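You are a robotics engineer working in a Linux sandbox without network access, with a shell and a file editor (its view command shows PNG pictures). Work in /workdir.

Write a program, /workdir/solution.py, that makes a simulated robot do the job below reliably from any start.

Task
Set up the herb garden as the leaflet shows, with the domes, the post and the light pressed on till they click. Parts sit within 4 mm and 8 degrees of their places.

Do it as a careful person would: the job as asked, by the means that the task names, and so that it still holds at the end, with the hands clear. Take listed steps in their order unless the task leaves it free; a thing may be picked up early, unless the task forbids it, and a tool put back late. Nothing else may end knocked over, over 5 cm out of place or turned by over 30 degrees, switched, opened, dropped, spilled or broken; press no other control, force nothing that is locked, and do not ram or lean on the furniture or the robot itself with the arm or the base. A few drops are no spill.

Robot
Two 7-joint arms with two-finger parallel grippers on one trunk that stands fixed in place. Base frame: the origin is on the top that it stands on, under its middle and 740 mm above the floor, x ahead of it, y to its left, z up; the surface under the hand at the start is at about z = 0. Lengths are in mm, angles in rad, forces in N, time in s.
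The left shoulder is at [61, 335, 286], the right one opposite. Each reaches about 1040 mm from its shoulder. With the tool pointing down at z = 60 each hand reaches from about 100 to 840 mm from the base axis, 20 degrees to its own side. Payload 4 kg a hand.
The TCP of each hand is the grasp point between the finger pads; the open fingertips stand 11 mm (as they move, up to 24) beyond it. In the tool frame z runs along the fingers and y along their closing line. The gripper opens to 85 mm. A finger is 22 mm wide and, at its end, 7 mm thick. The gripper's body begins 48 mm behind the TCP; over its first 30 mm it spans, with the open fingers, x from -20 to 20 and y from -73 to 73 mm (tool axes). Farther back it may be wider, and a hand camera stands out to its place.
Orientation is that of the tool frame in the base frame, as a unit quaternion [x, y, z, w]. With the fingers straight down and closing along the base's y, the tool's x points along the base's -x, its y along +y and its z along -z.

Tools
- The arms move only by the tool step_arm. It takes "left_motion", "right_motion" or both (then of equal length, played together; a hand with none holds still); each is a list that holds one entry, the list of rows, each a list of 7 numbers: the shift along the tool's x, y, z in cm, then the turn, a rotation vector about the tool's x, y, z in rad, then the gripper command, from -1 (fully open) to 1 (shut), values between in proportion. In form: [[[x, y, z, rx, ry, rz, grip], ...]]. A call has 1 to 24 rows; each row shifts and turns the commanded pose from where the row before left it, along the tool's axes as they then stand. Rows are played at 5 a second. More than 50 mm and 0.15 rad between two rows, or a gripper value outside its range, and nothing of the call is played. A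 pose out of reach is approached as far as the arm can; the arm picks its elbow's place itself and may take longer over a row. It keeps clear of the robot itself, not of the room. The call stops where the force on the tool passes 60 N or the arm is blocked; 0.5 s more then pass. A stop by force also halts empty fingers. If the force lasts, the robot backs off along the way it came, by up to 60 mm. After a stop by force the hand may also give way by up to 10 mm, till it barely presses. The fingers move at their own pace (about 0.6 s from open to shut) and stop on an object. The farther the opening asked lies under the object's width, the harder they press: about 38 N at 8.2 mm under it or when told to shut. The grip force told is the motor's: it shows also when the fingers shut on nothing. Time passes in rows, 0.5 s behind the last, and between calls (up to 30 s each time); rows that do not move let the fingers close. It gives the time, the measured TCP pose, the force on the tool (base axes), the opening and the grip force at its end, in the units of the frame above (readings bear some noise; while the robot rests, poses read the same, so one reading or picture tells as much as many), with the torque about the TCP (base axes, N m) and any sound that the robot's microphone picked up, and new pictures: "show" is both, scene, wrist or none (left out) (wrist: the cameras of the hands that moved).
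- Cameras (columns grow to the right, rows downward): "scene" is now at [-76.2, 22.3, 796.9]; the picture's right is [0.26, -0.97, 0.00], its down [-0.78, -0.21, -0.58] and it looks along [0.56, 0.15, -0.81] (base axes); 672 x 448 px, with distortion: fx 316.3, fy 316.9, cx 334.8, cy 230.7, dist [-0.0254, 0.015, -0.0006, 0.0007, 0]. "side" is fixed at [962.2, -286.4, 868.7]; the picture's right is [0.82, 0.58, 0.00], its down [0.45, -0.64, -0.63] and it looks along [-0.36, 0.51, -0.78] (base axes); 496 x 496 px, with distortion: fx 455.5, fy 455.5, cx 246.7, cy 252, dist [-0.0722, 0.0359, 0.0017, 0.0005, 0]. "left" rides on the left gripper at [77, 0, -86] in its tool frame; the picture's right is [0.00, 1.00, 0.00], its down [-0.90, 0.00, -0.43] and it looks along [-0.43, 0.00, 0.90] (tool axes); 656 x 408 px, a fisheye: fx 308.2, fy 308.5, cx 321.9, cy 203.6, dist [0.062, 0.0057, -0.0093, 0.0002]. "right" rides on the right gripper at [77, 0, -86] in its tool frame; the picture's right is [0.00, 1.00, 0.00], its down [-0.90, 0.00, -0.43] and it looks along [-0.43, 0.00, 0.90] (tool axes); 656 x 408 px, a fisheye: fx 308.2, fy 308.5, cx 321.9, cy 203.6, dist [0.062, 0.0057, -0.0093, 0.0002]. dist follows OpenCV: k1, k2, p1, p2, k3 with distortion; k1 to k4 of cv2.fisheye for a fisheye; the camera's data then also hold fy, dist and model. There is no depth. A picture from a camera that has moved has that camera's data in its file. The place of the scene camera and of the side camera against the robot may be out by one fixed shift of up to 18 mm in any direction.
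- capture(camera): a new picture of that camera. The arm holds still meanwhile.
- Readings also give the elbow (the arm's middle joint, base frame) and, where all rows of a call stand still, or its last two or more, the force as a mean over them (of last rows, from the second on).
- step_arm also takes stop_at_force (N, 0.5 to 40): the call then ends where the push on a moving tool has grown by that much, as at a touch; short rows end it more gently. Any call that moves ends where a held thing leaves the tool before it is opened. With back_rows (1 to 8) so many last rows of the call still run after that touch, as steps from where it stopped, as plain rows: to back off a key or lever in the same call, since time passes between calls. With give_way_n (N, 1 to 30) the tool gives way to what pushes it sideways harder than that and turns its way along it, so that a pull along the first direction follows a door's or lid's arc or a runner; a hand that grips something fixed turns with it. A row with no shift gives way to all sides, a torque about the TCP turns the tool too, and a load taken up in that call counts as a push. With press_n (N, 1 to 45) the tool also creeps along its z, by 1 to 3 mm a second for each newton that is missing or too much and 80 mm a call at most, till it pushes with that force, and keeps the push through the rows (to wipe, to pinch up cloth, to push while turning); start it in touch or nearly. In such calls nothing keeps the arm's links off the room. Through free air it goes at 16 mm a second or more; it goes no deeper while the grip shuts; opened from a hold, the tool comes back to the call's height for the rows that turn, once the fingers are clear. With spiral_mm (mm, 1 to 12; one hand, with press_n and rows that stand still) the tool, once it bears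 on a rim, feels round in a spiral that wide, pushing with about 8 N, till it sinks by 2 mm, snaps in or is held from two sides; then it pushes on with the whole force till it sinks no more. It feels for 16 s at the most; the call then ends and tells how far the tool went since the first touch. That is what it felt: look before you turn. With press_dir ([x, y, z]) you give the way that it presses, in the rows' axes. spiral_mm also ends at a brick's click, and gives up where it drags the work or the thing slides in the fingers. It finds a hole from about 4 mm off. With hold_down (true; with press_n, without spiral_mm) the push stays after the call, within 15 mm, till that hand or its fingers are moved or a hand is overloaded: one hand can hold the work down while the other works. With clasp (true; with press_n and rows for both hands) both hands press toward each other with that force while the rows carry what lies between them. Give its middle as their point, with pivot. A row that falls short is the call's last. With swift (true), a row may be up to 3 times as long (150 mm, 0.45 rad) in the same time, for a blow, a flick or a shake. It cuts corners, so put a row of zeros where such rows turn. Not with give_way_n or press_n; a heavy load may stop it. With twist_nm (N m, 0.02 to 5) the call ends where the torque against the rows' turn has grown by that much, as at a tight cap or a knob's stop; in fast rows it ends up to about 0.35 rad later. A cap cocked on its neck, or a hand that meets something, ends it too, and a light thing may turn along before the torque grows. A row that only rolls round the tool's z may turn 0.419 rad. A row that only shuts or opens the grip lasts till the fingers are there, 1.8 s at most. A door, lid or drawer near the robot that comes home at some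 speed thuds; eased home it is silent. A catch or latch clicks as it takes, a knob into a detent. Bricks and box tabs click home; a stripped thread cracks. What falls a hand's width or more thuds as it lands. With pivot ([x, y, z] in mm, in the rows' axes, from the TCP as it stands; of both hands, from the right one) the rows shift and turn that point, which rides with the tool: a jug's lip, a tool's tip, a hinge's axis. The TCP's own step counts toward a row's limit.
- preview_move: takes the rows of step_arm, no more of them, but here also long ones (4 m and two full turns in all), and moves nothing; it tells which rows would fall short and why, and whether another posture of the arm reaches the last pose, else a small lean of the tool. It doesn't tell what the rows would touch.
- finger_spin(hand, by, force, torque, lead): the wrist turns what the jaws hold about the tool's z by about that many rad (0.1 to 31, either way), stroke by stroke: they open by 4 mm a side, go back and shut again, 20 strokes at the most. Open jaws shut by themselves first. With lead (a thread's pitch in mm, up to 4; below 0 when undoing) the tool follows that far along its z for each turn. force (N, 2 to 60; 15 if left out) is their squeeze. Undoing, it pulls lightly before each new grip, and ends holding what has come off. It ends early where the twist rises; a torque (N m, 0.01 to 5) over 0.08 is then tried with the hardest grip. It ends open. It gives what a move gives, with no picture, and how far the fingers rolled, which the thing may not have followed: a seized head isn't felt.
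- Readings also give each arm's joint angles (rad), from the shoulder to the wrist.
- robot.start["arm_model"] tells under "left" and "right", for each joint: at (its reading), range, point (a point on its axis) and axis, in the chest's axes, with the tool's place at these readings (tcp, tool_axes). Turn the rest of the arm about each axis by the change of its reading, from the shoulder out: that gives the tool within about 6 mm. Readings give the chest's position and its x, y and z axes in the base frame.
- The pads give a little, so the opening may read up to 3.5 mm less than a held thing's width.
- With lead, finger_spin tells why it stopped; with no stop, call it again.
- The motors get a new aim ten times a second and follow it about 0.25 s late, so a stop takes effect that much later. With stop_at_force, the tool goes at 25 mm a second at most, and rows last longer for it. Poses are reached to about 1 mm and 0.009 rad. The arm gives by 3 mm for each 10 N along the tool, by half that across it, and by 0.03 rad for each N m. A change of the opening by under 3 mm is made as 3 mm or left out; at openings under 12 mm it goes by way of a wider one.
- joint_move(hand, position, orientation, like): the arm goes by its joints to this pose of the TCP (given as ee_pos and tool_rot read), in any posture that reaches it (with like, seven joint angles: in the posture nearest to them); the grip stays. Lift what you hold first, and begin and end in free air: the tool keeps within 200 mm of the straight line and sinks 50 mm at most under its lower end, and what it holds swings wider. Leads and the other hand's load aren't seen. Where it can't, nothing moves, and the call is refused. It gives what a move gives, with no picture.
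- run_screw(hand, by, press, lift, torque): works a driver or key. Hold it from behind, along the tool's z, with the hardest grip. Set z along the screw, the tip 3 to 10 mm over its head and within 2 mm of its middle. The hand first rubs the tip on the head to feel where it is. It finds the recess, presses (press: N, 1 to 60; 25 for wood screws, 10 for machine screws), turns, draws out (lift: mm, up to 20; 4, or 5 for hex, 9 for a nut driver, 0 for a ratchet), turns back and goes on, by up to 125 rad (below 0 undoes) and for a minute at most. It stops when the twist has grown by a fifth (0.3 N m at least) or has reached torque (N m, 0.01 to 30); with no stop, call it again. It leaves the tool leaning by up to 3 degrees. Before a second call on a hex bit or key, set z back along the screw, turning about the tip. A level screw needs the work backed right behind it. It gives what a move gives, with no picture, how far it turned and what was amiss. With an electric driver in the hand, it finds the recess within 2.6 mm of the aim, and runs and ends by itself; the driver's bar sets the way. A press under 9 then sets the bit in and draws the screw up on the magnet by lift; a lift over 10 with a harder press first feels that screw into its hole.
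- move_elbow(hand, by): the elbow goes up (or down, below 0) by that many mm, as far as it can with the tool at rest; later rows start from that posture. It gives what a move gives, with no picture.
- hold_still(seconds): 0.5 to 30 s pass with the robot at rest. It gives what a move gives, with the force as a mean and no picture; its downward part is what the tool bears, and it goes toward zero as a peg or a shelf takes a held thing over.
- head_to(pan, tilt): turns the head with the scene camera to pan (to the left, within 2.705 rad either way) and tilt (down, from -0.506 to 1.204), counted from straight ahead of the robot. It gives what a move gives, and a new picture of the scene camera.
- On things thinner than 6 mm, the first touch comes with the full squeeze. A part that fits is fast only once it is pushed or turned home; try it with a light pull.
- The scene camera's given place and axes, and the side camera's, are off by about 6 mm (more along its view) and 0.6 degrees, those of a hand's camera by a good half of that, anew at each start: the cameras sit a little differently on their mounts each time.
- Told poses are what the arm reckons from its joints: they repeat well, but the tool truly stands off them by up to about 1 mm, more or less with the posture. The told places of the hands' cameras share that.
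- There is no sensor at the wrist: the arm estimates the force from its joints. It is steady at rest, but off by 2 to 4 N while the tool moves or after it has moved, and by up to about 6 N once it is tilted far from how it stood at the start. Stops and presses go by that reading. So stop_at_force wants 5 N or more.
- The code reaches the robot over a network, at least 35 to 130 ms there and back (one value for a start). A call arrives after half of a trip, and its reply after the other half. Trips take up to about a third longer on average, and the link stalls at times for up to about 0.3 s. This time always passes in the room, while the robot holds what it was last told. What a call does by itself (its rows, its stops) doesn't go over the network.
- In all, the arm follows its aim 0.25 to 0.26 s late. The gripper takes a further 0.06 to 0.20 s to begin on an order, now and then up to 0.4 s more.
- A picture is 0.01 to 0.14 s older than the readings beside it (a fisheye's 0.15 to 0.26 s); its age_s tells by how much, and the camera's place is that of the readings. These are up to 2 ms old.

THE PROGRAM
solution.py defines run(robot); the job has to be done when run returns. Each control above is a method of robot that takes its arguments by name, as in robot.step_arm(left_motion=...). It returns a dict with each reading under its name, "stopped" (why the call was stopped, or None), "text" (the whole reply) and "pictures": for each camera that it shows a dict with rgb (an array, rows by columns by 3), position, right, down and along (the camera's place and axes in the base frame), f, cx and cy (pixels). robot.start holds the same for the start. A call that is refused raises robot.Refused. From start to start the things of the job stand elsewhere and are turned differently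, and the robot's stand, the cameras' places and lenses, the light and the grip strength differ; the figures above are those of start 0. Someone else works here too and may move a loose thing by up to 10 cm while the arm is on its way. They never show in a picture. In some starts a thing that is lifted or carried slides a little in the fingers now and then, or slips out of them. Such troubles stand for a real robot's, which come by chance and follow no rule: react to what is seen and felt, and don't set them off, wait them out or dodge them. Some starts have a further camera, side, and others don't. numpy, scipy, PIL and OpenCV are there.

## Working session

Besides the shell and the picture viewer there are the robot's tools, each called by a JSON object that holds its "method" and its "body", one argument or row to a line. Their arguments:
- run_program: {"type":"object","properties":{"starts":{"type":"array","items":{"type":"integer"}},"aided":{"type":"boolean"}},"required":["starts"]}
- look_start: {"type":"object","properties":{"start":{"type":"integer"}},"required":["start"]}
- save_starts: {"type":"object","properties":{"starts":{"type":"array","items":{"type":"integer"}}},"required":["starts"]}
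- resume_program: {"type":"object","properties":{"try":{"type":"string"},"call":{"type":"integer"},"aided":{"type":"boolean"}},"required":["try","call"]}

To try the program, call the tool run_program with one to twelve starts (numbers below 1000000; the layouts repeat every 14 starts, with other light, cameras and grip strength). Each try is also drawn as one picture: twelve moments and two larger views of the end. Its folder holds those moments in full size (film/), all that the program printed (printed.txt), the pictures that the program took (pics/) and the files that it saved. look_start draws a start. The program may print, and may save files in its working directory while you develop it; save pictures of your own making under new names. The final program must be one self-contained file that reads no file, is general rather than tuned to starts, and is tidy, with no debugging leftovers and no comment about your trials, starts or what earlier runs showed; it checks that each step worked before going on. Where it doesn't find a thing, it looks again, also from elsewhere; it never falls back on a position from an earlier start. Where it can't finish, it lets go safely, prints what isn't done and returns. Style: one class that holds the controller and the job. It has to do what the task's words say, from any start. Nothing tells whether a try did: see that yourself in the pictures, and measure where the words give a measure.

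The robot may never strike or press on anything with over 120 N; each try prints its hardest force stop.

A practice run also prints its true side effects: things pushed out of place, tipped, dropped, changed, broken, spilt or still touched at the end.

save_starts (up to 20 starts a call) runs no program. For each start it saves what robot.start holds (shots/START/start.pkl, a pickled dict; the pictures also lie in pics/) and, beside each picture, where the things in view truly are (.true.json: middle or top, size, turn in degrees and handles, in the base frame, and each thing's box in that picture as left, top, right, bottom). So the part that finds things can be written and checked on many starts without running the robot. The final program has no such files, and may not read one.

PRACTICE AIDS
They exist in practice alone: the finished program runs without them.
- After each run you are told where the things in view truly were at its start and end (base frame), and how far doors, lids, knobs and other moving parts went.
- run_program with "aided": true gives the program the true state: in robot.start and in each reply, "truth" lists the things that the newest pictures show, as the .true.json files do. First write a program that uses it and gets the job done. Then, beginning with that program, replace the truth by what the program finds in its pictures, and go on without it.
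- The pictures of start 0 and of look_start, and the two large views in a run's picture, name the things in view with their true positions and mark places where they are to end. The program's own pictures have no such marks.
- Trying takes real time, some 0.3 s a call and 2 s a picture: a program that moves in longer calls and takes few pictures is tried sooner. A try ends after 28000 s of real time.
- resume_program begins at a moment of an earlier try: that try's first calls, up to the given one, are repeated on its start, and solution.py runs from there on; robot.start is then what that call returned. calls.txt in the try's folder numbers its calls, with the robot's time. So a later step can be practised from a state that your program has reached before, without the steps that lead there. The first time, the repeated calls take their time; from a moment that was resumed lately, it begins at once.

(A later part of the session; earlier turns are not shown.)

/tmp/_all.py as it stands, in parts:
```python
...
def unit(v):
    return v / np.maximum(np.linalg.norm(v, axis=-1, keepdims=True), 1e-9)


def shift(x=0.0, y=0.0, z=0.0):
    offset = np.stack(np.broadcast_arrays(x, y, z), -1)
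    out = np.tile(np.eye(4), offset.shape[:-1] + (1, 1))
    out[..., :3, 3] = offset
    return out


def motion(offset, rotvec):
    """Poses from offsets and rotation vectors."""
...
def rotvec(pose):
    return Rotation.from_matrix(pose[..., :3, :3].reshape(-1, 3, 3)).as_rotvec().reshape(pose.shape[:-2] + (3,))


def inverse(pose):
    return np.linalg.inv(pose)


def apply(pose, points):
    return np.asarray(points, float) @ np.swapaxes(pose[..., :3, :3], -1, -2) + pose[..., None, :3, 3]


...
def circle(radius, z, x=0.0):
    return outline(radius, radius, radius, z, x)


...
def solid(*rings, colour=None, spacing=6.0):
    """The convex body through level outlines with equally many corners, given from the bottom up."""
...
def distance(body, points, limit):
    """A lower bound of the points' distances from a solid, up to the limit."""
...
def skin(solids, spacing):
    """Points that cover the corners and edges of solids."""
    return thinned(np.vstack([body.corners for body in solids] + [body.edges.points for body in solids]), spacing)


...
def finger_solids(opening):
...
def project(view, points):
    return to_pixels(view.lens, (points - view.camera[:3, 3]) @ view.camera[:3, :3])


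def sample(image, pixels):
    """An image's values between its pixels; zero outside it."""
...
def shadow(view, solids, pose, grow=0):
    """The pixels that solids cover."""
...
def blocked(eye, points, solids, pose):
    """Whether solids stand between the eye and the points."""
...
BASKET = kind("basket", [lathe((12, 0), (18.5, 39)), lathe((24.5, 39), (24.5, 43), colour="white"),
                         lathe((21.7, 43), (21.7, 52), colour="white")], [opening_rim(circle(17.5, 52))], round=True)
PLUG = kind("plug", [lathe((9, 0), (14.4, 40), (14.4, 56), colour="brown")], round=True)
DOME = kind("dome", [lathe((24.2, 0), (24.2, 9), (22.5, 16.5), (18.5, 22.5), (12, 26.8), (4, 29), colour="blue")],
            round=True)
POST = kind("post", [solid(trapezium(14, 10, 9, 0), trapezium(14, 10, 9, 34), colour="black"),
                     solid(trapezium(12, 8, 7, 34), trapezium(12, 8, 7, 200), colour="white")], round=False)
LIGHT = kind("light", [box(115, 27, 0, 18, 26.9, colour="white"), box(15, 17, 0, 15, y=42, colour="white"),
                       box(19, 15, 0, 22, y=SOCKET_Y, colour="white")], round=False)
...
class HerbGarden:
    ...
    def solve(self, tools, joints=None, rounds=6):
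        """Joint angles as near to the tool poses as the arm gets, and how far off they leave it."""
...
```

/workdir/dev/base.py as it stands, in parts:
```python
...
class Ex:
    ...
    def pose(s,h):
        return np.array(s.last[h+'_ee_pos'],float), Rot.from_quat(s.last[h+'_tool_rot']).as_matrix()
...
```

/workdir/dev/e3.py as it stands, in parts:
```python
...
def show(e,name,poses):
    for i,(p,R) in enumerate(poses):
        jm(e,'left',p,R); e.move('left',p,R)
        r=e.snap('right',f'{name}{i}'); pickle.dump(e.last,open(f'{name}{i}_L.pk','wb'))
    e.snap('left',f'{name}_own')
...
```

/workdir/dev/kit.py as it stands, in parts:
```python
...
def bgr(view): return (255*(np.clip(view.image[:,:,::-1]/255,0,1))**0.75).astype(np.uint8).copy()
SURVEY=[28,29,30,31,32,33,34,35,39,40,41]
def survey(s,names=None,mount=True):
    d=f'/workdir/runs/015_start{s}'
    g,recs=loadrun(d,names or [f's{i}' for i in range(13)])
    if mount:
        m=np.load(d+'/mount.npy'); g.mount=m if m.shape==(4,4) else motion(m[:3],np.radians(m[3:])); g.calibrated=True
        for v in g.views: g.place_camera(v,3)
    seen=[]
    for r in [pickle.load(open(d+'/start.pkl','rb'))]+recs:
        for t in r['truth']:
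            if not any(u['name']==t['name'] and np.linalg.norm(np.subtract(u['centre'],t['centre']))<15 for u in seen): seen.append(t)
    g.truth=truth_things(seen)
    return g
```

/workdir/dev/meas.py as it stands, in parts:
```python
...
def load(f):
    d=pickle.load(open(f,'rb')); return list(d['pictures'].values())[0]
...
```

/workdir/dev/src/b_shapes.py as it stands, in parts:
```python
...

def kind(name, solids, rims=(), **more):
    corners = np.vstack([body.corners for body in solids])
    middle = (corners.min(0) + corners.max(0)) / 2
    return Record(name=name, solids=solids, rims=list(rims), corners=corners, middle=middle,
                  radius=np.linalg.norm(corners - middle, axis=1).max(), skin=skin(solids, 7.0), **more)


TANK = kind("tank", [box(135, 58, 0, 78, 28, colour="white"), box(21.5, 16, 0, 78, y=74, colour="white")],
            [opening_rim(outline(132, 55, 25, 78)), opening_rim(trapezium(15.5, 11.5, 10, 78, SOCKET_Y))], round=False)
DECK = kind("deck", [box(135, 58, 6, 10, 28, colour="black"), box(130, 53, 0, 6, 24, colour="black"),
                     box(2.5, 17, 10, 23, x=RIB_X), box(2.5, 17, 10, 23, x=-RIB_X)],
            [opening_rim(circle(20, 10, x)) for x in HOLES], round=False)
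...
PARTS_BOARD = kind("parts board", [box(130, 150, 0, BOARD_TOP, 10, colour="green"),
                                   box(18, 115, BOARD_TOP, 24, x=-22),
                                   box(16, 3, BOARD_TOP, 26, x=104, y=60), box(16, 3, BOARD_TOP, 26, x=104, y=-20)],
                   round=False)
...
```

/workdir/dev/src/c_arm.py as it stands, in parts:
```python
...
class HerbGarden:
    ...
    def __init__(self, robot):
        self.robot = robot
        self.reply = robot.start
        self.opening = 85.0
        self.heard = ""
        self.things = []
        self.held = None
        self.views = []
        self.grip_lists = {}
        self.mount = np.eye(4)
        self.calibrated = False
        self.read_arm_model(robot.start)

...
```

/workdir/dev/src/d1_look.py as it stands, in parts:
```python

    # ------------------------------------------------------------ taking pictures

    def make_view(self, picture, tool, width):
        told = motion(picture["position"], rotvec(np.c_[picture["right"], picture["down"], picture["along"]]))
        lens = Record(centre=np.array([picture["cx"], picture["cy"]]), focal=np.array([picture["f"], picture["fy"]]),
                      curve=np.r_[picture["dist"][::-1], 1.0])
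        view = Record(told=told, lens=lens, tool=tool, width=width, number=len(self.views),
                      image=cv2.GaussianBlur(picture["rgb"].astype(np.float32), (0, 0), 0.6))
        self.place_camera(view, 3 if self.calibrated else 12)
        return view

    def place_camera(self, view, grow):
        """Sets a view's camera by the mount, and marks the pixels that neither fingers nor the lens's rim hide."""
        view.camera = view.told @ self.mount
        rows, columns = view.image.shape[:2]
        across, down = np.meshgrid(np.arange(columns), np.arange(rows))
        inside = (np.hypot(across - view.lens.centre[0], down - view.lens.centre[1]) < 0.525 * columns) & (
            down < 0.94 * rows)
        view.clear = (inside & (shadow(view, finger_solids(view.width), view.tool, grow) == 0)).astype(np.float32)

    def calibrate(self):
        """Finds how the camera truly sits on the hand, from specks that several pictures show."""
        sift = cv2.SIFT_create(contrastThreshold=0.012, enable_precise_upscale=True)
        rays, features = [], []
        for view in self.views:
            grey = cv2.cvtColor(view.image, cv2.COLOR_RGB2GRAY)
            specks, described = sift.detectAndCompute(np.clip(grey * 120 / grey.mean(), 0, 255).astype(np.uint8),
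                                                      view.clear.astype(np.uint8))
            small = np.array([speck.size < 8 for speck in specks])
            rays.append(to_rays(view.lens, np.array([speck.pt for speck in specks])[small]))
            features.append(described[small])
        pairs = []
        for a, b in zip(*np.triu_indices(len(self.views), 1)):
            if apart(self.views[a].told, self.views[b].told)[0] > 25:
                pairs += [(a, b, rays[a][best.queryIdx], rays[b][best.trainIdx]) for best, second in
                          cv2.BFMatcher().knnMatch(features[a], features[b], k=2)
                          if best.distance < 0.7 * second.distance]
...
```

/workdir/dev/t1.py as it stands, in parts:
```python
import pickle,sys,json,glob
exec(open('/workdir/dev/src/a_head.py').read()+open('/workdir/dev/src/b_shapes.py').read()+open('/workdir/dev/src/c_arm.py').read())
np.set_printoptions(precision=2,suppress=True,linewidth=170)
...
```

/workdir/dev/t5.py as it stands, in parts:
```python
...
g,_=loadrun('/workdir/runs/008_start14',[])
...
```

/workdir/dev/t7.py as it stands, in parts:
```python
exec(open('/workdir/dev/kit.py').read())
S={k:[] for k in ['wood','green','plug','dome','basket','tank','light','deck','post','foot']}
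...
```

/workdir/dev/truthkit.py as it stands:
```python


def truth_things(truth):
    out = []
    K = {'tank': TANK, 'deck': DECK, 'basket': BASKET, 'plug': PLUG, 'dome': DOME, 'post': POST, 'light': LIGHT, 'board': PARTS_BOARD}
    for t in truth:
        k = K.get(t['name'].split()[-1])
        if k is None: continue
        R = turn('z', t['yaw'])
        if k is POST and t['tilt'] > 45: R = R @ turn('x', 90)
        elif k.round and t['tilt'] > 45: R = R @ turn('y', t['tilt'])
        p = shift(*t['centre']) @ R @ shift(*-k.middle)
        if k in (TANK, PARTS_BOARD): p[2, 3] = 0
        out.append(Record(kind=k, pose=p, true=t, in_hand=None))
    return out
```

View /tmp/m.png

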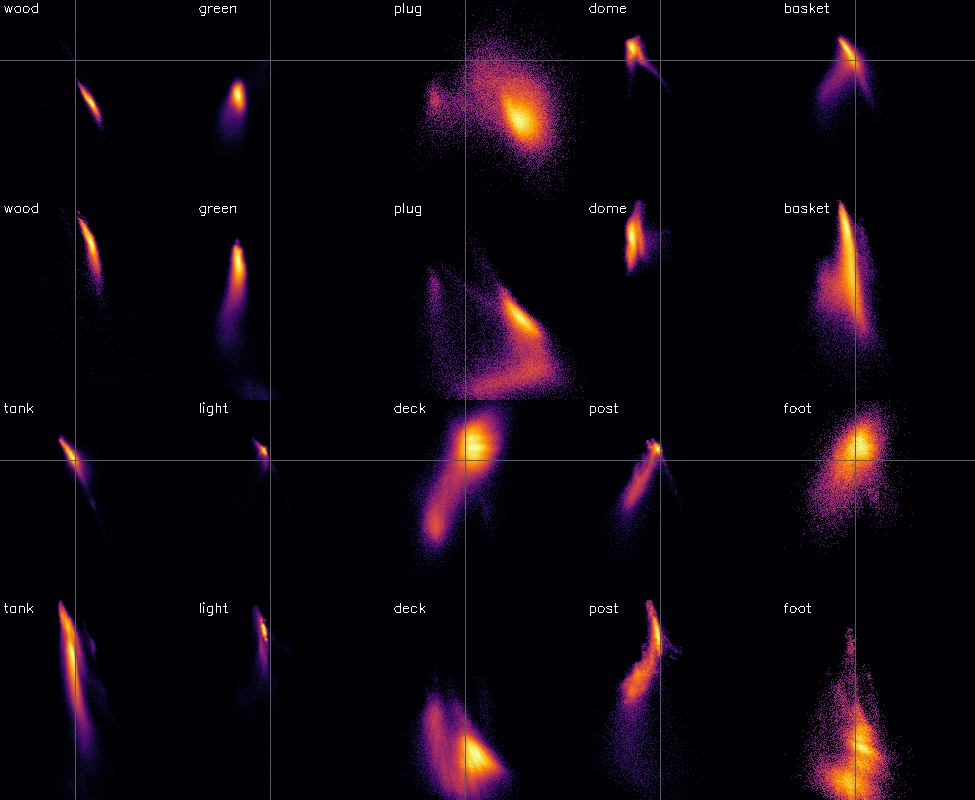

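```bash
cd /workdir; cat > dev/src/b3_colour.py <<'E'


# Each colour's log red/green, log blue/green and log green, how the first two follow the third, and the spreads.
PALETTE = {"wood": ([0.115, -0.215, 4.7], [-0.08, 0.10], [0.035, 0.045, 0.45]),
           "green": ([-0.215, -0.19, 4.2], [0.0, 0.03], [0.04, 0.055, 0.5]),
           "brown": ([0.37, -0.27, 3.15], [0.0, -0.06], [0.10, 0.10, 0.45]),
           "blue": ([-0.17, 0.045, 4.85], [0.0, 0.0], [0.035, 0.04, 0.3]),
           "white": ([-0.02, 0.01, 4.6], [-0.06, 0.05], [0.035, 0.04, 0.55]),
           "black": ([0.03, 0.03, 2.6], [0.0, 0.0], [0.11, 0.11, 0.38])}


def colour_shares(image):
    """For each colour, how likely each pixel of a white-balanced picture has it."""
    red, green, blue = cv2.split(np.log(image + 6))
    shares = {}
    for name, (middle, slope, spread) in PALETTE.items():
        light = green - middle[2]
        miss = (((red - green - middle[0] - slope[0] * light) / spread[0]) ** 2
                + ((blue - green - middle[1] - slope[1] * light) / spread[1]) ** 2 + (light / spread[2]) ** 2)
        shares[name] = (1 + miss / 8) ** -5
    total = sum(shares.values()) + 3e-4
    return {name: share / total for name, share in shares.items()}
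E
python - <<'E'
s=open('/workdir/dev/src/d1_look.py').read()
i=s.index('    def calibrate(self)')
open('/workdir/dev/old_sift.py','w').write(s[i:])
open('/workdir/dev/src/d1_look.py','w').write('''
    # ------------------------------------------------------------ taking pictures

    def make_view(self, picture, tool, width):
        told = motion(picture["position"], rotvec(np.c_[picture["right"], picture["down"], picture["along"]]))
        lens = Record(centre=np.array([picture["cx"], picture["cy"]]), focal=np.array([picture["f"], picture["fy"]]),
                      curve=np.r_[picture["dist"][::-1], 1.0])
        view = Record(told=told, lens=lens, tool=tool, width=width,
                      plain=cv2.GaussianBlur(picture["rgb"].astype(np.float32), (0, 0), 0.6))
        self.develop(view)
        return view

    def develop(self, view):
        """Balances a view's colours, and marks the pixels that neither the fingers nor the lens's rim hide."""
        view.camera = view.told @ self.mount
        view.image = view.plain * self.gain.astype(np.float32)
        view.shares = colour_shares(view.image)
        rows, columns = view.image.shape[:2]
        across, down = np.meshgrid(np.arange(columns), np.arange(rows))
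        inside = (np.hypot(across - view.lens.centre[0], down - view.lens.centre[1]) < 0.525 * columns) & (
            down < 0.94 * rows)
        fingers = shadow(view, finger_solids(view.width), view.tool, 3 if self.calibrated else 12)
        view.clear = (inside & (fingers == 0)).astype(np.float32)

    def balance(self, views):
        """Sets the colour gains by the table's wood."""
        floor = np.stack(np.meshgrid(np.arange(150, 1000, 10), np.arange(-20, 380, 10), 0), -1).reshape(-1, 3)
        colours = np.vstack([sample(view.plain, pixels)[sample(view.clear, pixels) > 0.99]
                             for view in views for pixels in [project(view, floor)]]) + 1
        tints = np.log(colours[:, ::2] / colours[:, 1:2])
        tint = np.array([0.22, -0.3])
        for reach in (0.2, 0.15, 0.1, 0.08, 0.08, 0.08):
            wood = (np.linalg.norm(tints - tint, axis=1) < reach) & (colours[:, 1] > np.median(colours[:, 1]) * 0.7)
            tint = np.median(tints[wood], 0)
        self.gain = np.exp([0.12 - tint[0], 0, -0.23 - tint[1]]) * 110 / np.median(colours[wood, 1])
''')
s=open('/workdir/dev/src/c_arm.py').read()
s=s.replace("        self.calibrated = False\n","        self.gain = np.ones(3)\n        self.calibrated = False\n")
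open('/workdir/dev/src/c_arm.py','w').write(s)
s=open('/workdir/dev/kit.py').read()
s=s.replace("        for v in g.views: g.place_camera(v,3)\n","    g.balance(g.views)\n    for v in g.views: g.develop(v)\n")
s+='''
LAB={'wood':(90,160,210),'green':(40,140,40),'brown':(0,0,230),'blue':(255,160,0),'white':(255,255,255),'black':(120,0,120)}
def labels(v): return (sum(v.shares[k][...,None]*np.array(c) for k,c in LAB.items())*(.3+.7*v.clear[...,None])).astype(np.uint8)
def tile(ims,cols,out='/tmp/m.png'):
    ims=list(ims); H=max(i.shape[0] for i in ims); W=max(i.shape[1] for i in ims)
    ims=[np.pad(i,((0,H-i.shape[0]),(0,W-i.shape[1]),(0,0))) for i in ims]
    while len(ims)%cols: ims.append(np.zeros_like(ims[0]))
    cv2.imwrite(out,np.vstack([np.hstack(ims[i:i+cols]) for i in range(0,len(ims),cols)]))
'''
open('/workdir/dev/kit.py','w').write(s)
E
cat > dev/t8.py <<'E'
exec(open('/workdir/dev/kit.py').read())
ims=[]
for s in (39,41,33):
    t=time.time(); g=survey(s); print(g.gain,time.time()-t)
    ims+=[labels(g.views[i]) for i in (0,4,11)]
tile(ims,3)
E
python dev/t8.py
```

```text
[1.03 1.08 1.1 ] 0.37922120094299316
[0.87 1.04 1.17] 0.3830890655517578
[1.01 1.13 1.26] 0.31483888626098633
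```

View /tmp/m.png

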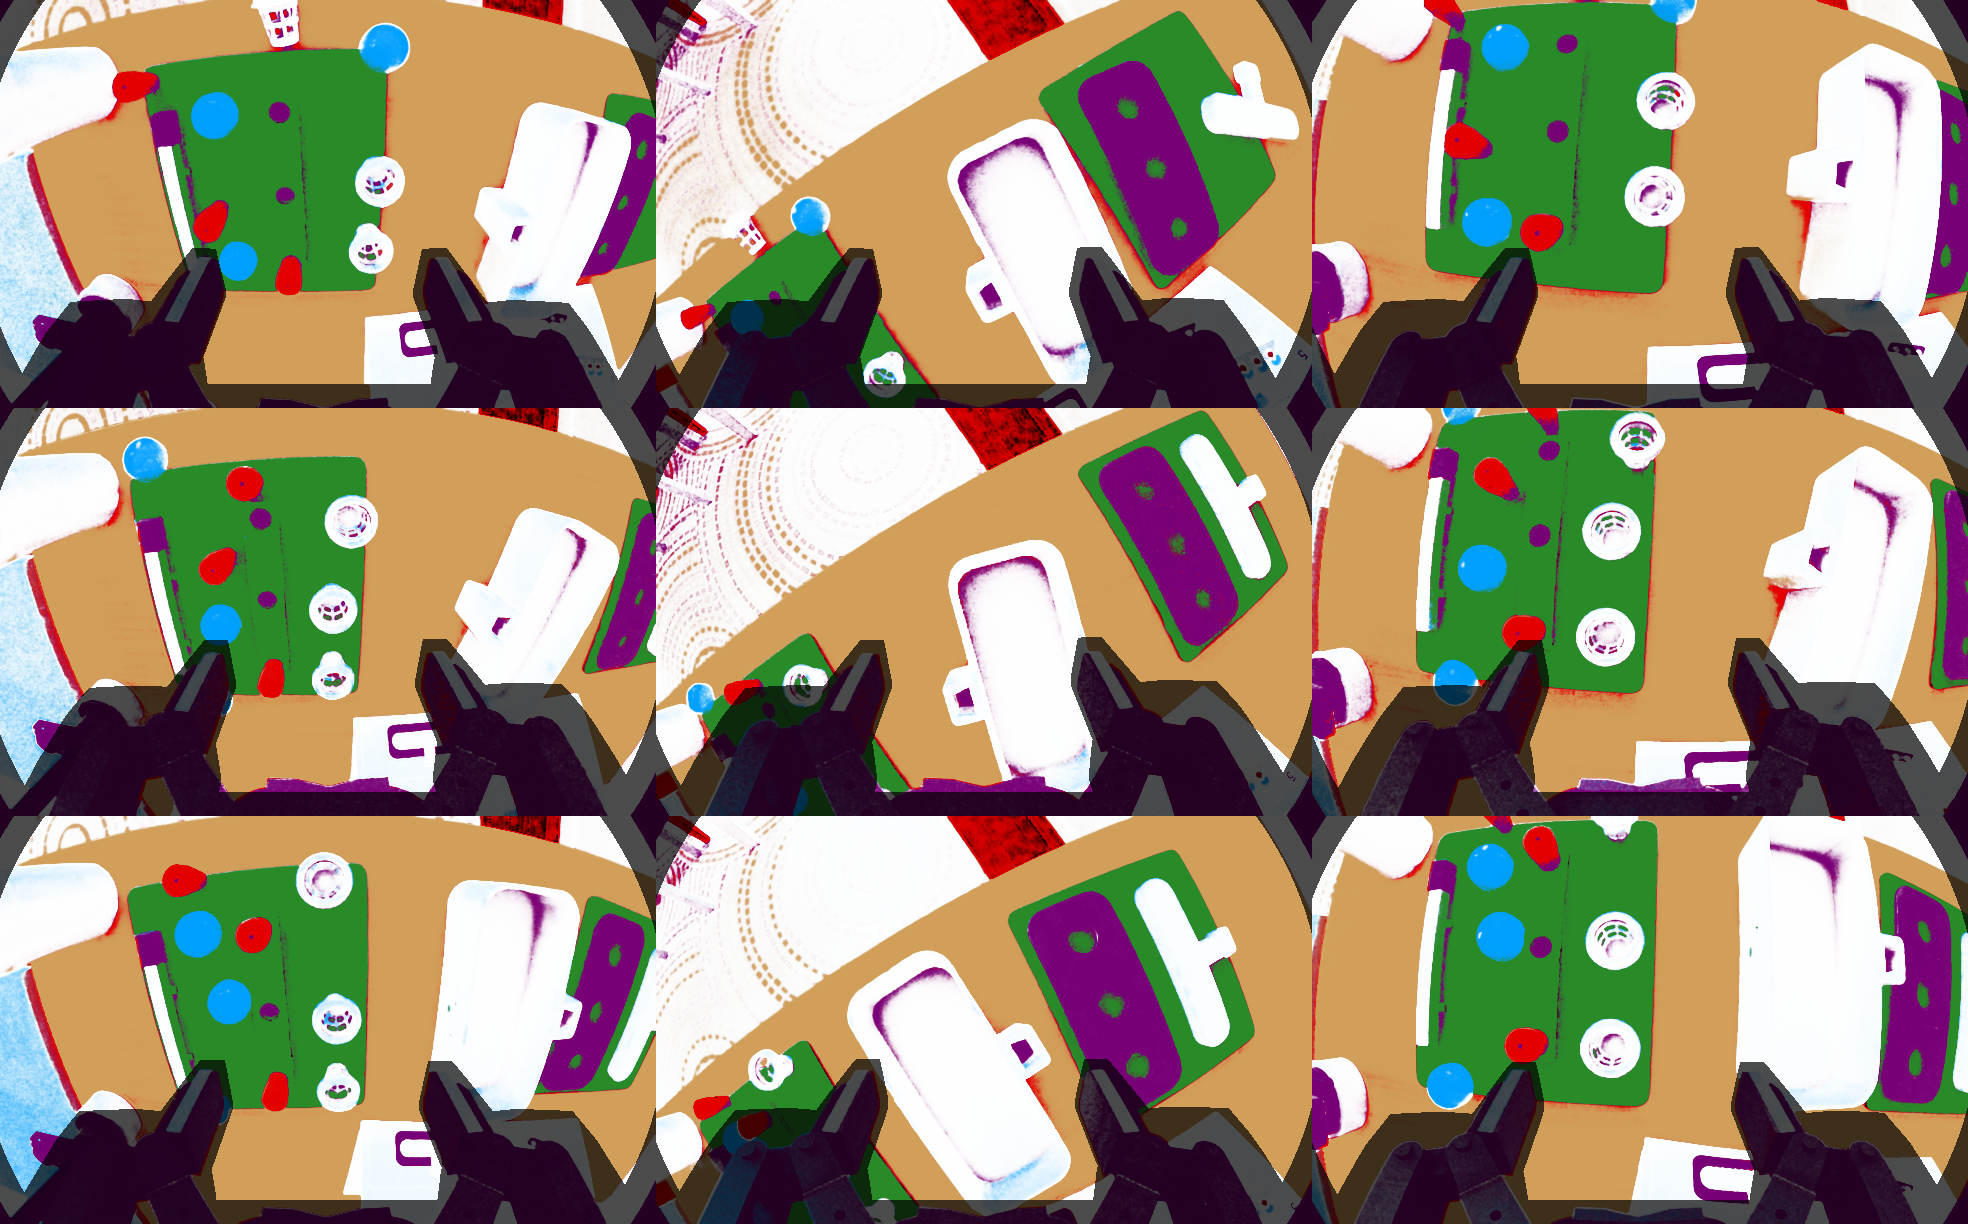

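```bash
cd /workdir; python - <<'E'
s=open('/workdir/dev/src/b_shapes.py').read()
old=s[s.index('def kind('):s.index('TANK = kind')]
new='''def visible_edges(solids, rims):
    """The edge points of the coloured solids and of the rims, without those that lie within another solid."""
    groups = [(body.edges, body.colour, body) for body in solids if body.colour] + [(rim, "", None) for rim in rims]
    keep = [np.all([distance(other, edges.points, 1.0) > 0.3 for other in solids if other is not body] + [
        np.ones(len(edges.points), bool)], 0) if body else slice(None) for edges, _, body in groups]
    merged = Record(**{name: np.vstack([np.empty((0, 3))] + [getattr(group[0], name)[kept] for group, kept in
                                                             zip(groups, keep)])
                       for name in ("points", "along", "first", "second")})
    merged.colour = np.concatenate([[]] + [np.full(len(group[0].points[kept]), group[1])
                                           for group, kept in zip(groups, keep)])
    merged.sharp = (merged.colour == "") | ((merged.first * merged.second).sum(1) < 0.5)
    return merged


def kind(name, solids, rims=(), **more):
    corners = np.vstack([body.corners for body in solids])
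    middle = (corners.min(0) + corners.max(0)) / 2
    return Record(name=name, solids=solids, edges=visible_edges(solids, rims), corners=corners, middle=middle,
                  radius=np.linalg.norm(corners - middle, axis=1).max(), skin=skin(solids, 7.0), **more)


'''
s=s.replace(old,new); open('/workdir/dev/src/b_shapes.py','w').write(s)
s=open('/workdir/dev/src/d1_look.py').read().replace('down < 0.94 * rows','down < 0.9 * rows'); open('/workdir/dev/src/d1_look.py','w').write(s)
E
cat > dev/src/d2_fit.py <<'E'

    # ------------------------------------------------------------ fitting models to pictures

    def in_sight(self, view, thing, points):
        """Which of a thing's points the view shows."""
        eye = view.camera[:3, 3]
        seen = sample(view.clear, project(view, points)) > 0.99
        for other in [thing] + [other for other in self.things if other is not thing and other.pose is not None]:
            way, middle = points[seen] - eye, apply(other.pose, [other.kind.middle])[0] - eye
            if len(way) and np.linalg.norm(np.cross(unit(way), middle), axis=1).min() < other.kind.radius:
                seen[seen] = ~blocked(eye, points[seen], other.kind.solids, other.pose)
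        return seen

    def match_edges(self, view, thing, reach):
        """Looks across each visible edge of the model, `reach` mm either way, for the picture's edge."""
        edges, eye = thing.kind.edges, view.camera[:3, 3]
        way = edges.points - apply(inverse(thing.pose), [eye])[0]
        first, second = (edges.first * way).sum(1) < 0, (edges.second * way).sum(1) < 0
        index = np.flatnonzero((first != second) | (first & edges.sharp))
        index = index[self.in_sight(view, thing, apply(thing.pose, edges.points[index]))]
        if len(index) < 4:
            return None
        points, axes = apply(thing.pose, edges.points[index]), thing.pose[:3, :3].T
        pixels = project(view, points)
        slopes = np.stack([project(view, points + 0.1 * step) - pixels for step in np.eye(3)], -1) / 0.1
        along = np.einsum("nab,nb->na", slopes, edges.along[index] @ axes)
        across = unit(along[:, ::-1] * [1, -1])
        pull = np.einsum("na,nab->nb", across, slopes)
        outward = np.where((pull * ((edges.first + edges.second)[index] @ axes)).sum(1) < 0, -1.0, 1.0)[:, None]
        across, pull = across * outward, pull * outward
        span = np.maximum(reach * np.linalg.norm(pull, axis=1), 2.0)[:, None]
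        steps = np.arange(-np.ceil(span.max()) - 3, np.ceil(span.max()) + 3.1, 0.5)
        line = pixels[:, None] + steps[:, None] * across[:, None]
        band = line[:, :, None] + np.array([-0.3, 0, 0.3])[:, None] * along[:, None, None]
        change = np.linalg.norm(gaussian_filter1d(np.sqrt(sample(view.image, band).mean(2)), 1.6, 1, order=1), axis=2)
        leaving = np.zeros_like(change)
        for colour in set(edges.colour[index]) - {""}:
            chosen = edges.colour[index] == colour
            share = sample(view.shares[colour], line[chosen])
            leaving[chosen] = np.maximum(-10 * gaussian_filter1d(share, 4.0, 1, order=1), 0)
        strength = change / (change + 0.15) * (0.4 + leaving) * (sample(view.clear, line) > 0.99)
        peaks = (change >= np.roll(change, 1, 1)) & (change > np.roll(change, -1, 1)) & (np.abs(steps) <= span)
        merit = peaks * strength * np.exp(-(steps / span) ** 2)
        row, best = np.arange(len(index)), np.clip(merit.argmax(1), 1, len(steps) - 2)
        before, at, after = (change[row, best + step] for step in (-1, 0, 1))
        offset = steps[best] + 0.25 * np.clip((before - after) / np.minimum(before - 2 * at + after, -1e-6), -1, 1)
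        return Record(index=index, points=points, pull=pull, offset=offset, span=span[:, 0],
                      strength=(peaks * strength)[row, best], outline=(first != second)[index],
                      length=np.minimum(np.linalg.norm(along, axis=1), 8.0) / 8)

    def fit(self, things, views, spreads, reaches, frames=None, mount=False):
        """Moves the things, and with `mount` the camera on the hand, till their edges meet those in the views.

        `spreads` tell how far each thing is expected to shift (mm) and turn (degrees) along the axes of its frame.
        """
        frames = frames or [shift(*apply(thing.pose, [thing.kind.middle])[0]) for thing in things]
        starts = [thing.pose for thing in things]
        scale = np.r_[1.0, 1.0, 1.0, np.radians([1, 1, 1])]
        prior = np.diag(1 / (np.vstack([spreads, MOUNT_SPREAD]) * scale).ravel() ** 2)
        state = np.zeros((len(things) + 1, 6))
        mounted = self.mount
        for reach in reaches:
            slopes, offsets, weights, widths = [np.empty((0, state.size))], [[]], [[]], [[]]
            for number, thing in enumerate(things):
                for view in views:
                    found = self.match_edges(view, thing, reach)
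                    if found:
                        block = np.zeros((len(found.index),) + state.shape)
                        for column, frame, sign in [(number, frames[number], 1)] + [(-1, view.camera, -1)] * mount:
                            pull = sign * found.pull @ frame[:3, :3]
                            block[:, column] = np.c_[pull, np.cross(apply(inverse(frame), found.points), pull)]
                        slopes.append(block.reshape(len(block), -1))
                        offsets.append(found.offset)
                        weights.append(found.strength * found.length)
                        widths.append(found.span)
            slopes, offsets, weights, widths = map(np.concatenate, (slopes, offsets, weights, widths))
            step = np.zeros(state.size)
            for share in (1.0, 0.6, 0.4, 0.3, 0.3):
                width = np.maximum(share * widths, 0.7)
                weighted = slopes.T * weights / (1 + ((offsets - slopes @ step) / width) ** 2) ** 2 / (0.6 + width) ** 2
                step = np.linalg.solve(weighted @ slopes + prior, weighted @ offsets - prior @ state.ravel())
            state += step.reshape(state.shape)
            moves = motion(state[:, :3], state[:, 3:])
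            for thing, frame, start, move in zip(things, frames, starts, moves):
                thing.pose = frame @ move @ inverse(frame) @ start
            if mount:
                self.mount = mounted @ moves[-1]
                for view in views:
                    view.camera = view.told @ self.mount

    def agreement(self, thing, views):
        """From 0 to 1, how well the views bear out the thing's outline and colours, and how much of it they show."""
        met = shown = 0.0
        for view in views:
            found = self.match_edges(view, thing, 2.5)
            if found:
                weight = found.length * np.where(found.outline, 1.0, 0.3)
                close = np.exp(-(found.offset / found.span) ** 2)
                met += (weight * close * np.minimum(found.strength / 0.6, 1)).sum()
                shown += weight.sum()
        return met / (shown + 1), shown
E
cat >> dev/src/b3_colour.py <<'E'


MOUNT_SPREAD = (4, 4, 4, 0.5, 0.5, 0.5)
FLAT = (8, 8, 0.05, 0.03, 0.03, 6)
E
cat >> dev/kit.py <<'E'
def overlay(g,v,things,scale=1,crop=None,reach=2.5,found=True):
    im=bgr(v); o=np.zeros(2)
    if crop is not None:
        P=np.vstack([project(v,apply(t.pose,t.kind.corners)) for t in crop]); lo=np.clip(P.min(0)-12,0,[640,390]).astype(int); hi=np.clip(P.max(0)+12,lo+8,[656,408]).astype(int)
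        im=im[lo[1]:hi[1],lo[0]:hi[0]]; o=lo
        if scale>20: scale=scale/max(im.shape[:2])
    im=cv2.resize(im,None,fx=scale,fy=scale,interpolation=cv2.INTER_CUBIC)
    for t in things:
        f=g.match_edges(v,t,reach)
        if not f: continue
        px=project(v,f.points); n=unit(project(v,f.points+.1*unit(f.pull))-px)
        for p,nn,of,st,ol in zip(px,n,f.offset,f.strength,f.outline):
            q=lambda p: tuple(np.round(((p-o+.5)*scale-.5)*16).astype(int))
            cv2.circle(im,q(p),16,(0,0,255) if ol else (255,0,255),-1,cv2.LINE_AA,4)
            if found and st>.15: cv2.line(im,q(p),q(p+of*nn),(0,255,255),1,cv2.LINE_AA,4)
    return im
def twist(m): return np.r_[m[:3,3],np.degrees(rotvec(m))]
def yaw(p): return np.degrees(np.arctan2(p[1,0],p[0,0]))
def centre(t): return apply(t.pose,[t.kind.middle])[0]
E
cat > dev/t9.py <<'E'
exec(open('/workdir/dev/kit.py').read())
for s in SURVEY:
    g=survey(s); sift=g.mount; g.mount=np.eye(4); g.calibrated=False
    for v in g.views: g.develop(v)
    g.things=g.truth
    big=[t for t in g.things if t.kind in (TANK,PARTS_BOARD) or t.kind is DECK and t.true['tilt']==0]
    t0=time.time(); g.fit(big,g.views,[FLAT]*len(big),(10,7,4,2.5,2),mount=True)
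    print(s,'%.1fs'%(time.time()-t0),twist(g.mount),'sift diff',twist(g.mount)-twist(sift))
    for t in big: print('    ',t.kind.name,centre(t)-t.true['centre'],round(yaw(t.pose)-t.true['yaw'],1),np.array(g.agreement(t,g.views)))
    if s==28: tile([overlay(g,g.views[i],g.things,1.5) for i in (0,4,9,11)],2)
E
python dev/t9.py
```

```text
28 0.7s [ 3.4  -1.56 -3.39 -0.16 -0.07  0.01] sift diff [ 0.42  0.18 -0.52  0.05 -0.08 -0.03]
     tank [-1.36 -0.74  0.04] 0.5 [   0.75 1060.89]
     deck [-1.09 -2.18 -0.01] 0.6 [  0.8  648.01]
     parts board [-1.5  -1.09  0.98] -0.2 [  0.87 655.75]
     parts board [ 5.01 -2.    7.99] 0.6 [  0.64 460.72]
29 0.6s [ 0.03 -0.22  2.93  0.17  0.27  0.02] sift diff [ 0.67  0.46 -0.84  0.16 -0.04  0.09]
     tank [-1.15  0.64  0.03] 0.2 [   0.74 1109.13]
     deck [-1.93  0.47 -0.01] -0.1 [  0.83 600.91]
     parts board [-1.27 -0.3   0.99] -0.4 [  0.87 680.87]
     parts board [-10.51   2.96   7.99] 0.2 [  0.8  403.45]
30 0.6s [ 4.28  0.85  2.15 -0.32  0.17 -0.04] sift diff [ 0.84  0.43 -0.87  0.08 -0.13  0.  ]
     tank [-0.35 -0.85  0.03] -0.3 [   0.71 1105.57]
     deck [-1.42 -0.7  -0.  ] -0.2 [  0.74 637.  ]
     parts board [-1.09 -0.75  0.98] 0.1 [  0.85 640.12]
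     parts board [-10.79   0.17   7.99] -0.2 [  0.79 467.51]
31 0.6s [ 1.92 -0.43 -4.06 -0.02 -0.05  0.12] sift diff [ 0.19 -0.15 -0.7   0.02 -0.02 -0.05]
     tank [-1.17  0.31  0.04] 0.5 [   0.73 1096.56]
     deck [-1.69 -0.73 -0.01] -0.4 [  0.78 549.84]
     parts board [-1.78 -0.28  0.99] 360.0 [  0.83 623.49]
     parts board [ 8.68 -0.46  7.99] -0.3 [  0.73 379.35]
32 0.6s [ 5.46  1.84 -2.97  0.21  0.38  0.07] sift diff [ 0.98  0.66 -0.64  0.11 -0.12 -0.01]
     tank [-0.69 -0.12  0.04] 0.1 [   0.71 1102.42]
     deck [-0.86  0.03 -0.01] -0.1 [  0.8 661.4]
     parts board [-0.71  0.55  0.97] -0.1 [  0.86 641.96]
     parts board [-1.63  0.35  8.  ] 0.2 [  0.57 562.97]
33 0.6s [-0.83 -0.31 -3.54  0.12  0.28 -0.27] sift diff [ 0.73 -0.06 -0.08  0.04 -0.09  0.  ]
     tank [-1.85  0.25  0.03] 0.4 [   0.76 1053.29]
     deck [-1.7  -0.37 -0.01] 0.1 [  0.8  624.97]
     parts board [-2.02 -0.98  0.99] -0.1 [  0.87 640.83]
     parts board [ 8.15 -1.05  7.99] 0.1 [  0.82 438.  ]
34 0.6s [ 3.17 -1.01  2.44  0.01 -0.    0.51] sift diff [ 0.78  1.2  -0.42  0.21 -0.11 -0.02]
     tank [ 2.48 -0.94  0.03] 0.1 [  0.69 958.71]
     deck [ 3.32 -0.19 -0.01] 0.1 [  0.8  636.95]
     parts board [ 2.62 -0.52  0.98] 0.3 [  0.89 665.41]
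     parts board [-5.6  -0.29  7.99] -0.2 [  0.71 420.5 ]
35 0.6s [-0.67 -1.13 -0.68  0.01  0.07  0.07] sift diff [ 0.75 -0.25 -0.73 -0.02 -0.06  0.09]
     tank [-0.71 -0.32  0.04] -0.4 [   0.71 1083.03]
     deck [-1.39 -1.33 -0.01] -0.2 [  0.81 577.42]
     parts board [-0.12 -0.39  0.98] -0.1 [  0.85 666.61]
     parts board [-10.7   -2.26   7.99] -0.1 [  0.78 470.43]
39 0.6s [ 0.82 -3.09 -2.7  -0.42 -0.11 -0.01] sift diff [ 0.62 -0.28 -0.34 -0.04 -0.11 -0.06]
     tank [ 1.69 -1.39  0.04] 0.1 [  0.68 997.79]
     deck [ 1.74 -2.27 -0.  ] 0.7 [  0.79 432.09]
     parts board [ 0.81 -1.66  0.98] 0.5 [  0.86 662.63]
     parts board [-8.53 -3.08  8.  ] -0.1 [  0.68 462.04]
40 0.6s [-4.89  1.2   3.45 -0.02  0.27  0.35] sift diff [ 0.14  0.51 -0.33  0.06 -0.08 -0.08]
     tank [2.38 0.93 0.05] -0.1 [   0.76 1099.7 ]
     deck [ 2.17  0.95 -0.01] -0.1 [  0.8  547.99]
     parts board [1.76 0.82 0.98] 0.3 [  0.83 591.17]
     parts board [-8.1   1.43  7.99] -0.2 [  0.67 496.62]
41 0.6s [-0.91  2.94 -9.78 -0.27  0.05  0.26] sift diff [ 0.77  0.83  0.1   0.14 -0.16 -0.05]
     tank [-0.76 -1.14  0.03] 0.1 [   0.71 1036.29]
     deck [-2.11 -1.39 -0.01] -0.1 [  0.83 682.69]
     parts board [-1.19 -0.36  0.99] -0.1 [  0.84 640.81]
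     parts board [ 7.29 -0.99  8.  ] -0.2 [  0.69 463.41]
```

View /tmp/m.png

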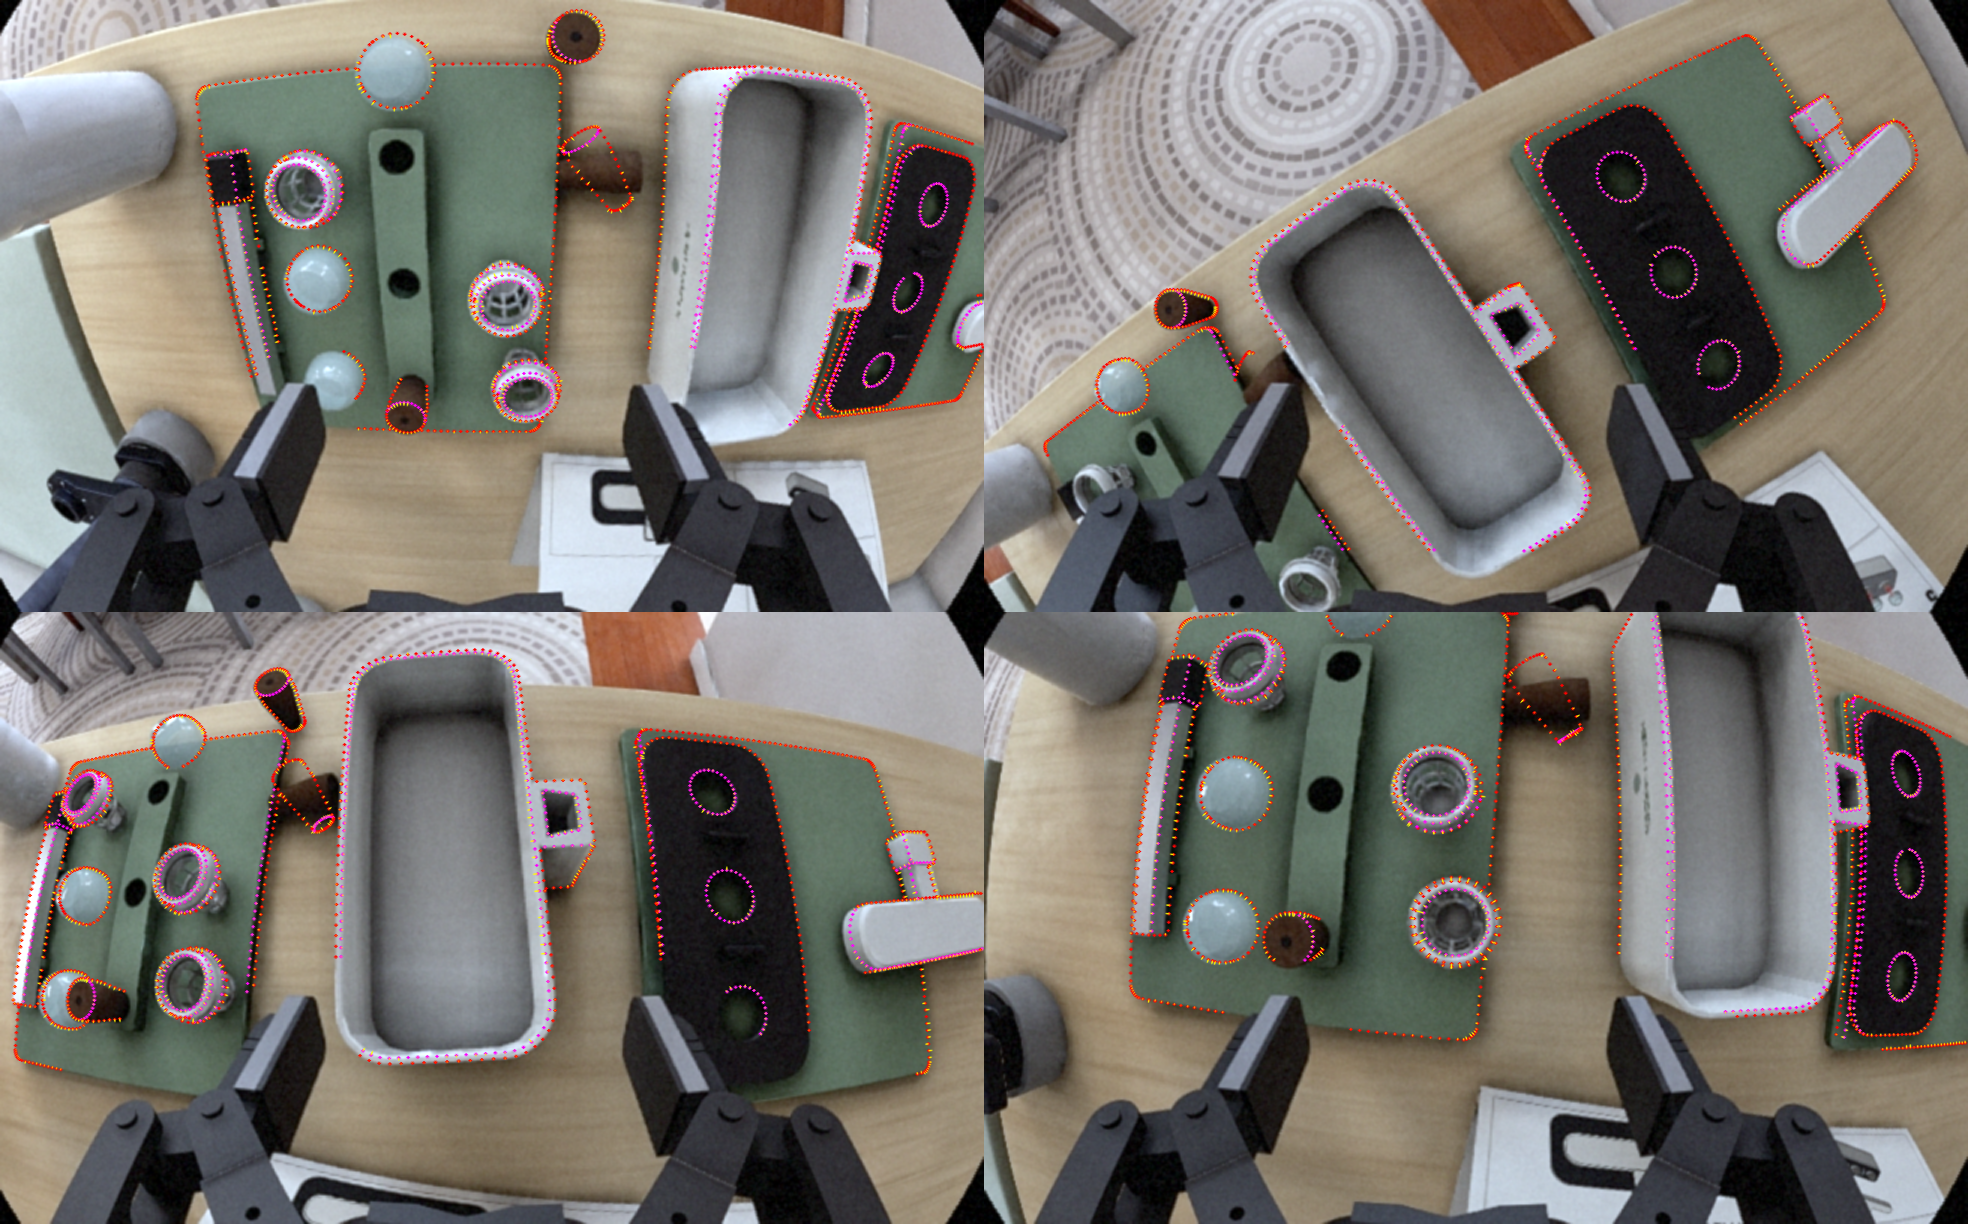

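```bash
cd /workdir; ls runs/007_start3/*.pkl runs/014_start8/*.pkl | xargs -n1 basename | tr '\n' ' '; python - <<'E'
import pickle
r=pickle.load(open('/workdir/runs/015_start28/s6.pkl','rb'))
for t in r['truth']: print(t)
E
cat > dev/t10.py <<'E'
exec(open('/workdir/dev/kit.py').read())
ims=[]
for s,k in ((39,BASKET),(28,BASKET),(28,DOME),(41,DOME),(28,PLUG),(28,LIGHT),(33,LIGHT),(28,POST)):
    g=survey(s); g.things=g.truth
    c=[(np.linalg.norm(v.camera[:3,3]-centre(t))*(.7+ (v.camera[2,3]-centre(t)[2])/np.linalg.norm(v.camera[:3,3]-centre(t)))*(.5 if t.true['tilt']>10 and k.round else 1),i,j) for j,t in enumerate(g.things) if t.kind is k for i,v in enumerate(g.views) if (sample(v.clear,project(v,apply(t.pose,k.corners)))>.99).all()]
    for _,i,j in sorted(c)[:3]: ims.append(overlay(g,g.views[i],[],320,[g.things[j]]))
tile(ims,6)
E
python dev/t10.py
```

```text
basket0.pkl basket1.pkl basket2.pkl basket3.pkl deck0.pkl deck1.pkl deck2.pkl dome0.pkl dome1.pkl dome2.pkl dome3.pkl light0.pkl plug0.pkl plug1.pkl post0.pkl x.pkl deck_held.pkl deck_left.pkl deck_over.pkl deck_pre.pkl light1_held.pkl light1_left.pkl light1_over.pkl light1_pre.pkl light2_held.pkl light2_left.pkl light2_over.pkl light2_pre.pkl light2_side.pkl post1_held.pkl post1_left.pkl post1_over.pkl post1_pre.pkl post2_held.pkl post2_left.pkl post2_over.pkl post2_pre.pkl {'name': 'herb garden tank', 'centre': [552.0, 225.0, 39.0], 'size': [270.0, 148.0, 78.0], 'yaw': -87.0, 'tilt': 0, 'foot_top_z': [0.0, 78.0]}
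{'name': 'grow deck', 'centre': [743.0, 197.0, 22.0], 'size': [270.0, 116.0, 23.0], 'yaw': -91.0, 'tilt': 0, 'foot_top_z': [10.0, 33.0]}
{'name': 'grow basket', 'centre': [229.0, 276.0, 36.0], 'size': [49.0, 48.0, 52.0], 'yaw': 82.0, 'tilt': 0, 'foot_top_z': [10.0, 62.0]}
{'name': 'peat plug', 'centre': [422.0, 279.0, 12.0], 'size': [29.0, 28.0, 56.0], 'yaw': 127.0, 'tilt': 82, 'foot_top_z': [-9.0, 34.0]}
{'name': 'grow basket', 'centre': [357.0, 200.0, 36.0], 'size': [49.0, 48.0, 52.0], 'yaw': 180.0, 'tilt': 0, 'foot_top_z': [10.0, 62.0]}
{'name': 'peat plug', 'centre': [394.0, 364.0, 28.0], 'size': [29.0, 28.0, 56.0], 'yaw': 73.0, 'tilt': 0, 'foot_top_z': [0.0, 56.0]}
{'name': 'grow basket', 'centre': [373.0, 127.0, 36.0], 'size': [49.0, 48.0, 52.0], 'yaw': 44.0, 'tilt': 0, 'foot_top_z': [10.0, 62.0]}
{'name': 'peat plug', 'centre': [284.0, 111.0, 38.0], 'size': [29.0, 28.0, 56.0], 'yaw': 180.0, 'tilt': 0, 'foot_top_z': [10.0, 66.0]}
{'name': 'grow dome', 'centre': [285.0, 346.0, 25.0], 'size': [49.0, 48.0, 29.0], 'yaw': 97.0, 'tilt': 0, 'foot_top_z': [10.0, 39.0]}
{'name': 'grow dome', 'centre': [217.0, 201.0, 25.0], 'size': [49.0, 48.0, 29.0], 'yaw': 180.0, 'tilt': 0, 'foot_top_z': [10.0, 39.0]}
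{'name': 'grow dome', 'centre': [216.0, 111.0, 25.0], 'size': [49.0, 48.0, 29.0], 'yaw': 180.0, 'tilt': 0, 'foot_top_z': [10.0, 39.0]}
{'name': 'lamp post', 'centre': [159.0, 201.0, 24.0], 'size': [28.0, 18.0, 200.0], 'yaw': 0.0, 'tilt': 90, 'foot_top_z': [15.0, 33.0]}
{'name': 'grow light', 'centre': [958.0, 198.0, 21.0], 'size': [230.0, 114.0, 22.0], 'yaw': 4.0, 'tilt': 5, 'foot_top_z': [-1.0, 43.0]}
{'name': 'herb garden parts board', 'centre': [815.0, 196.0, 5.0], 'size': [280.0, 300.0, 10.0], 'yaw': 179.0, 'tilt': 0, 'foot_top_z': [0.0, 10.0]}
{'name': 'herb garden leaflet', 'centre': [594.0, -105.0, 133.0], 'size': [420.0, 193.0, 265.0], 'yaw': 172.0, 'tilt': 0, 'foot_top_z': [0.0, 265.0]}
```

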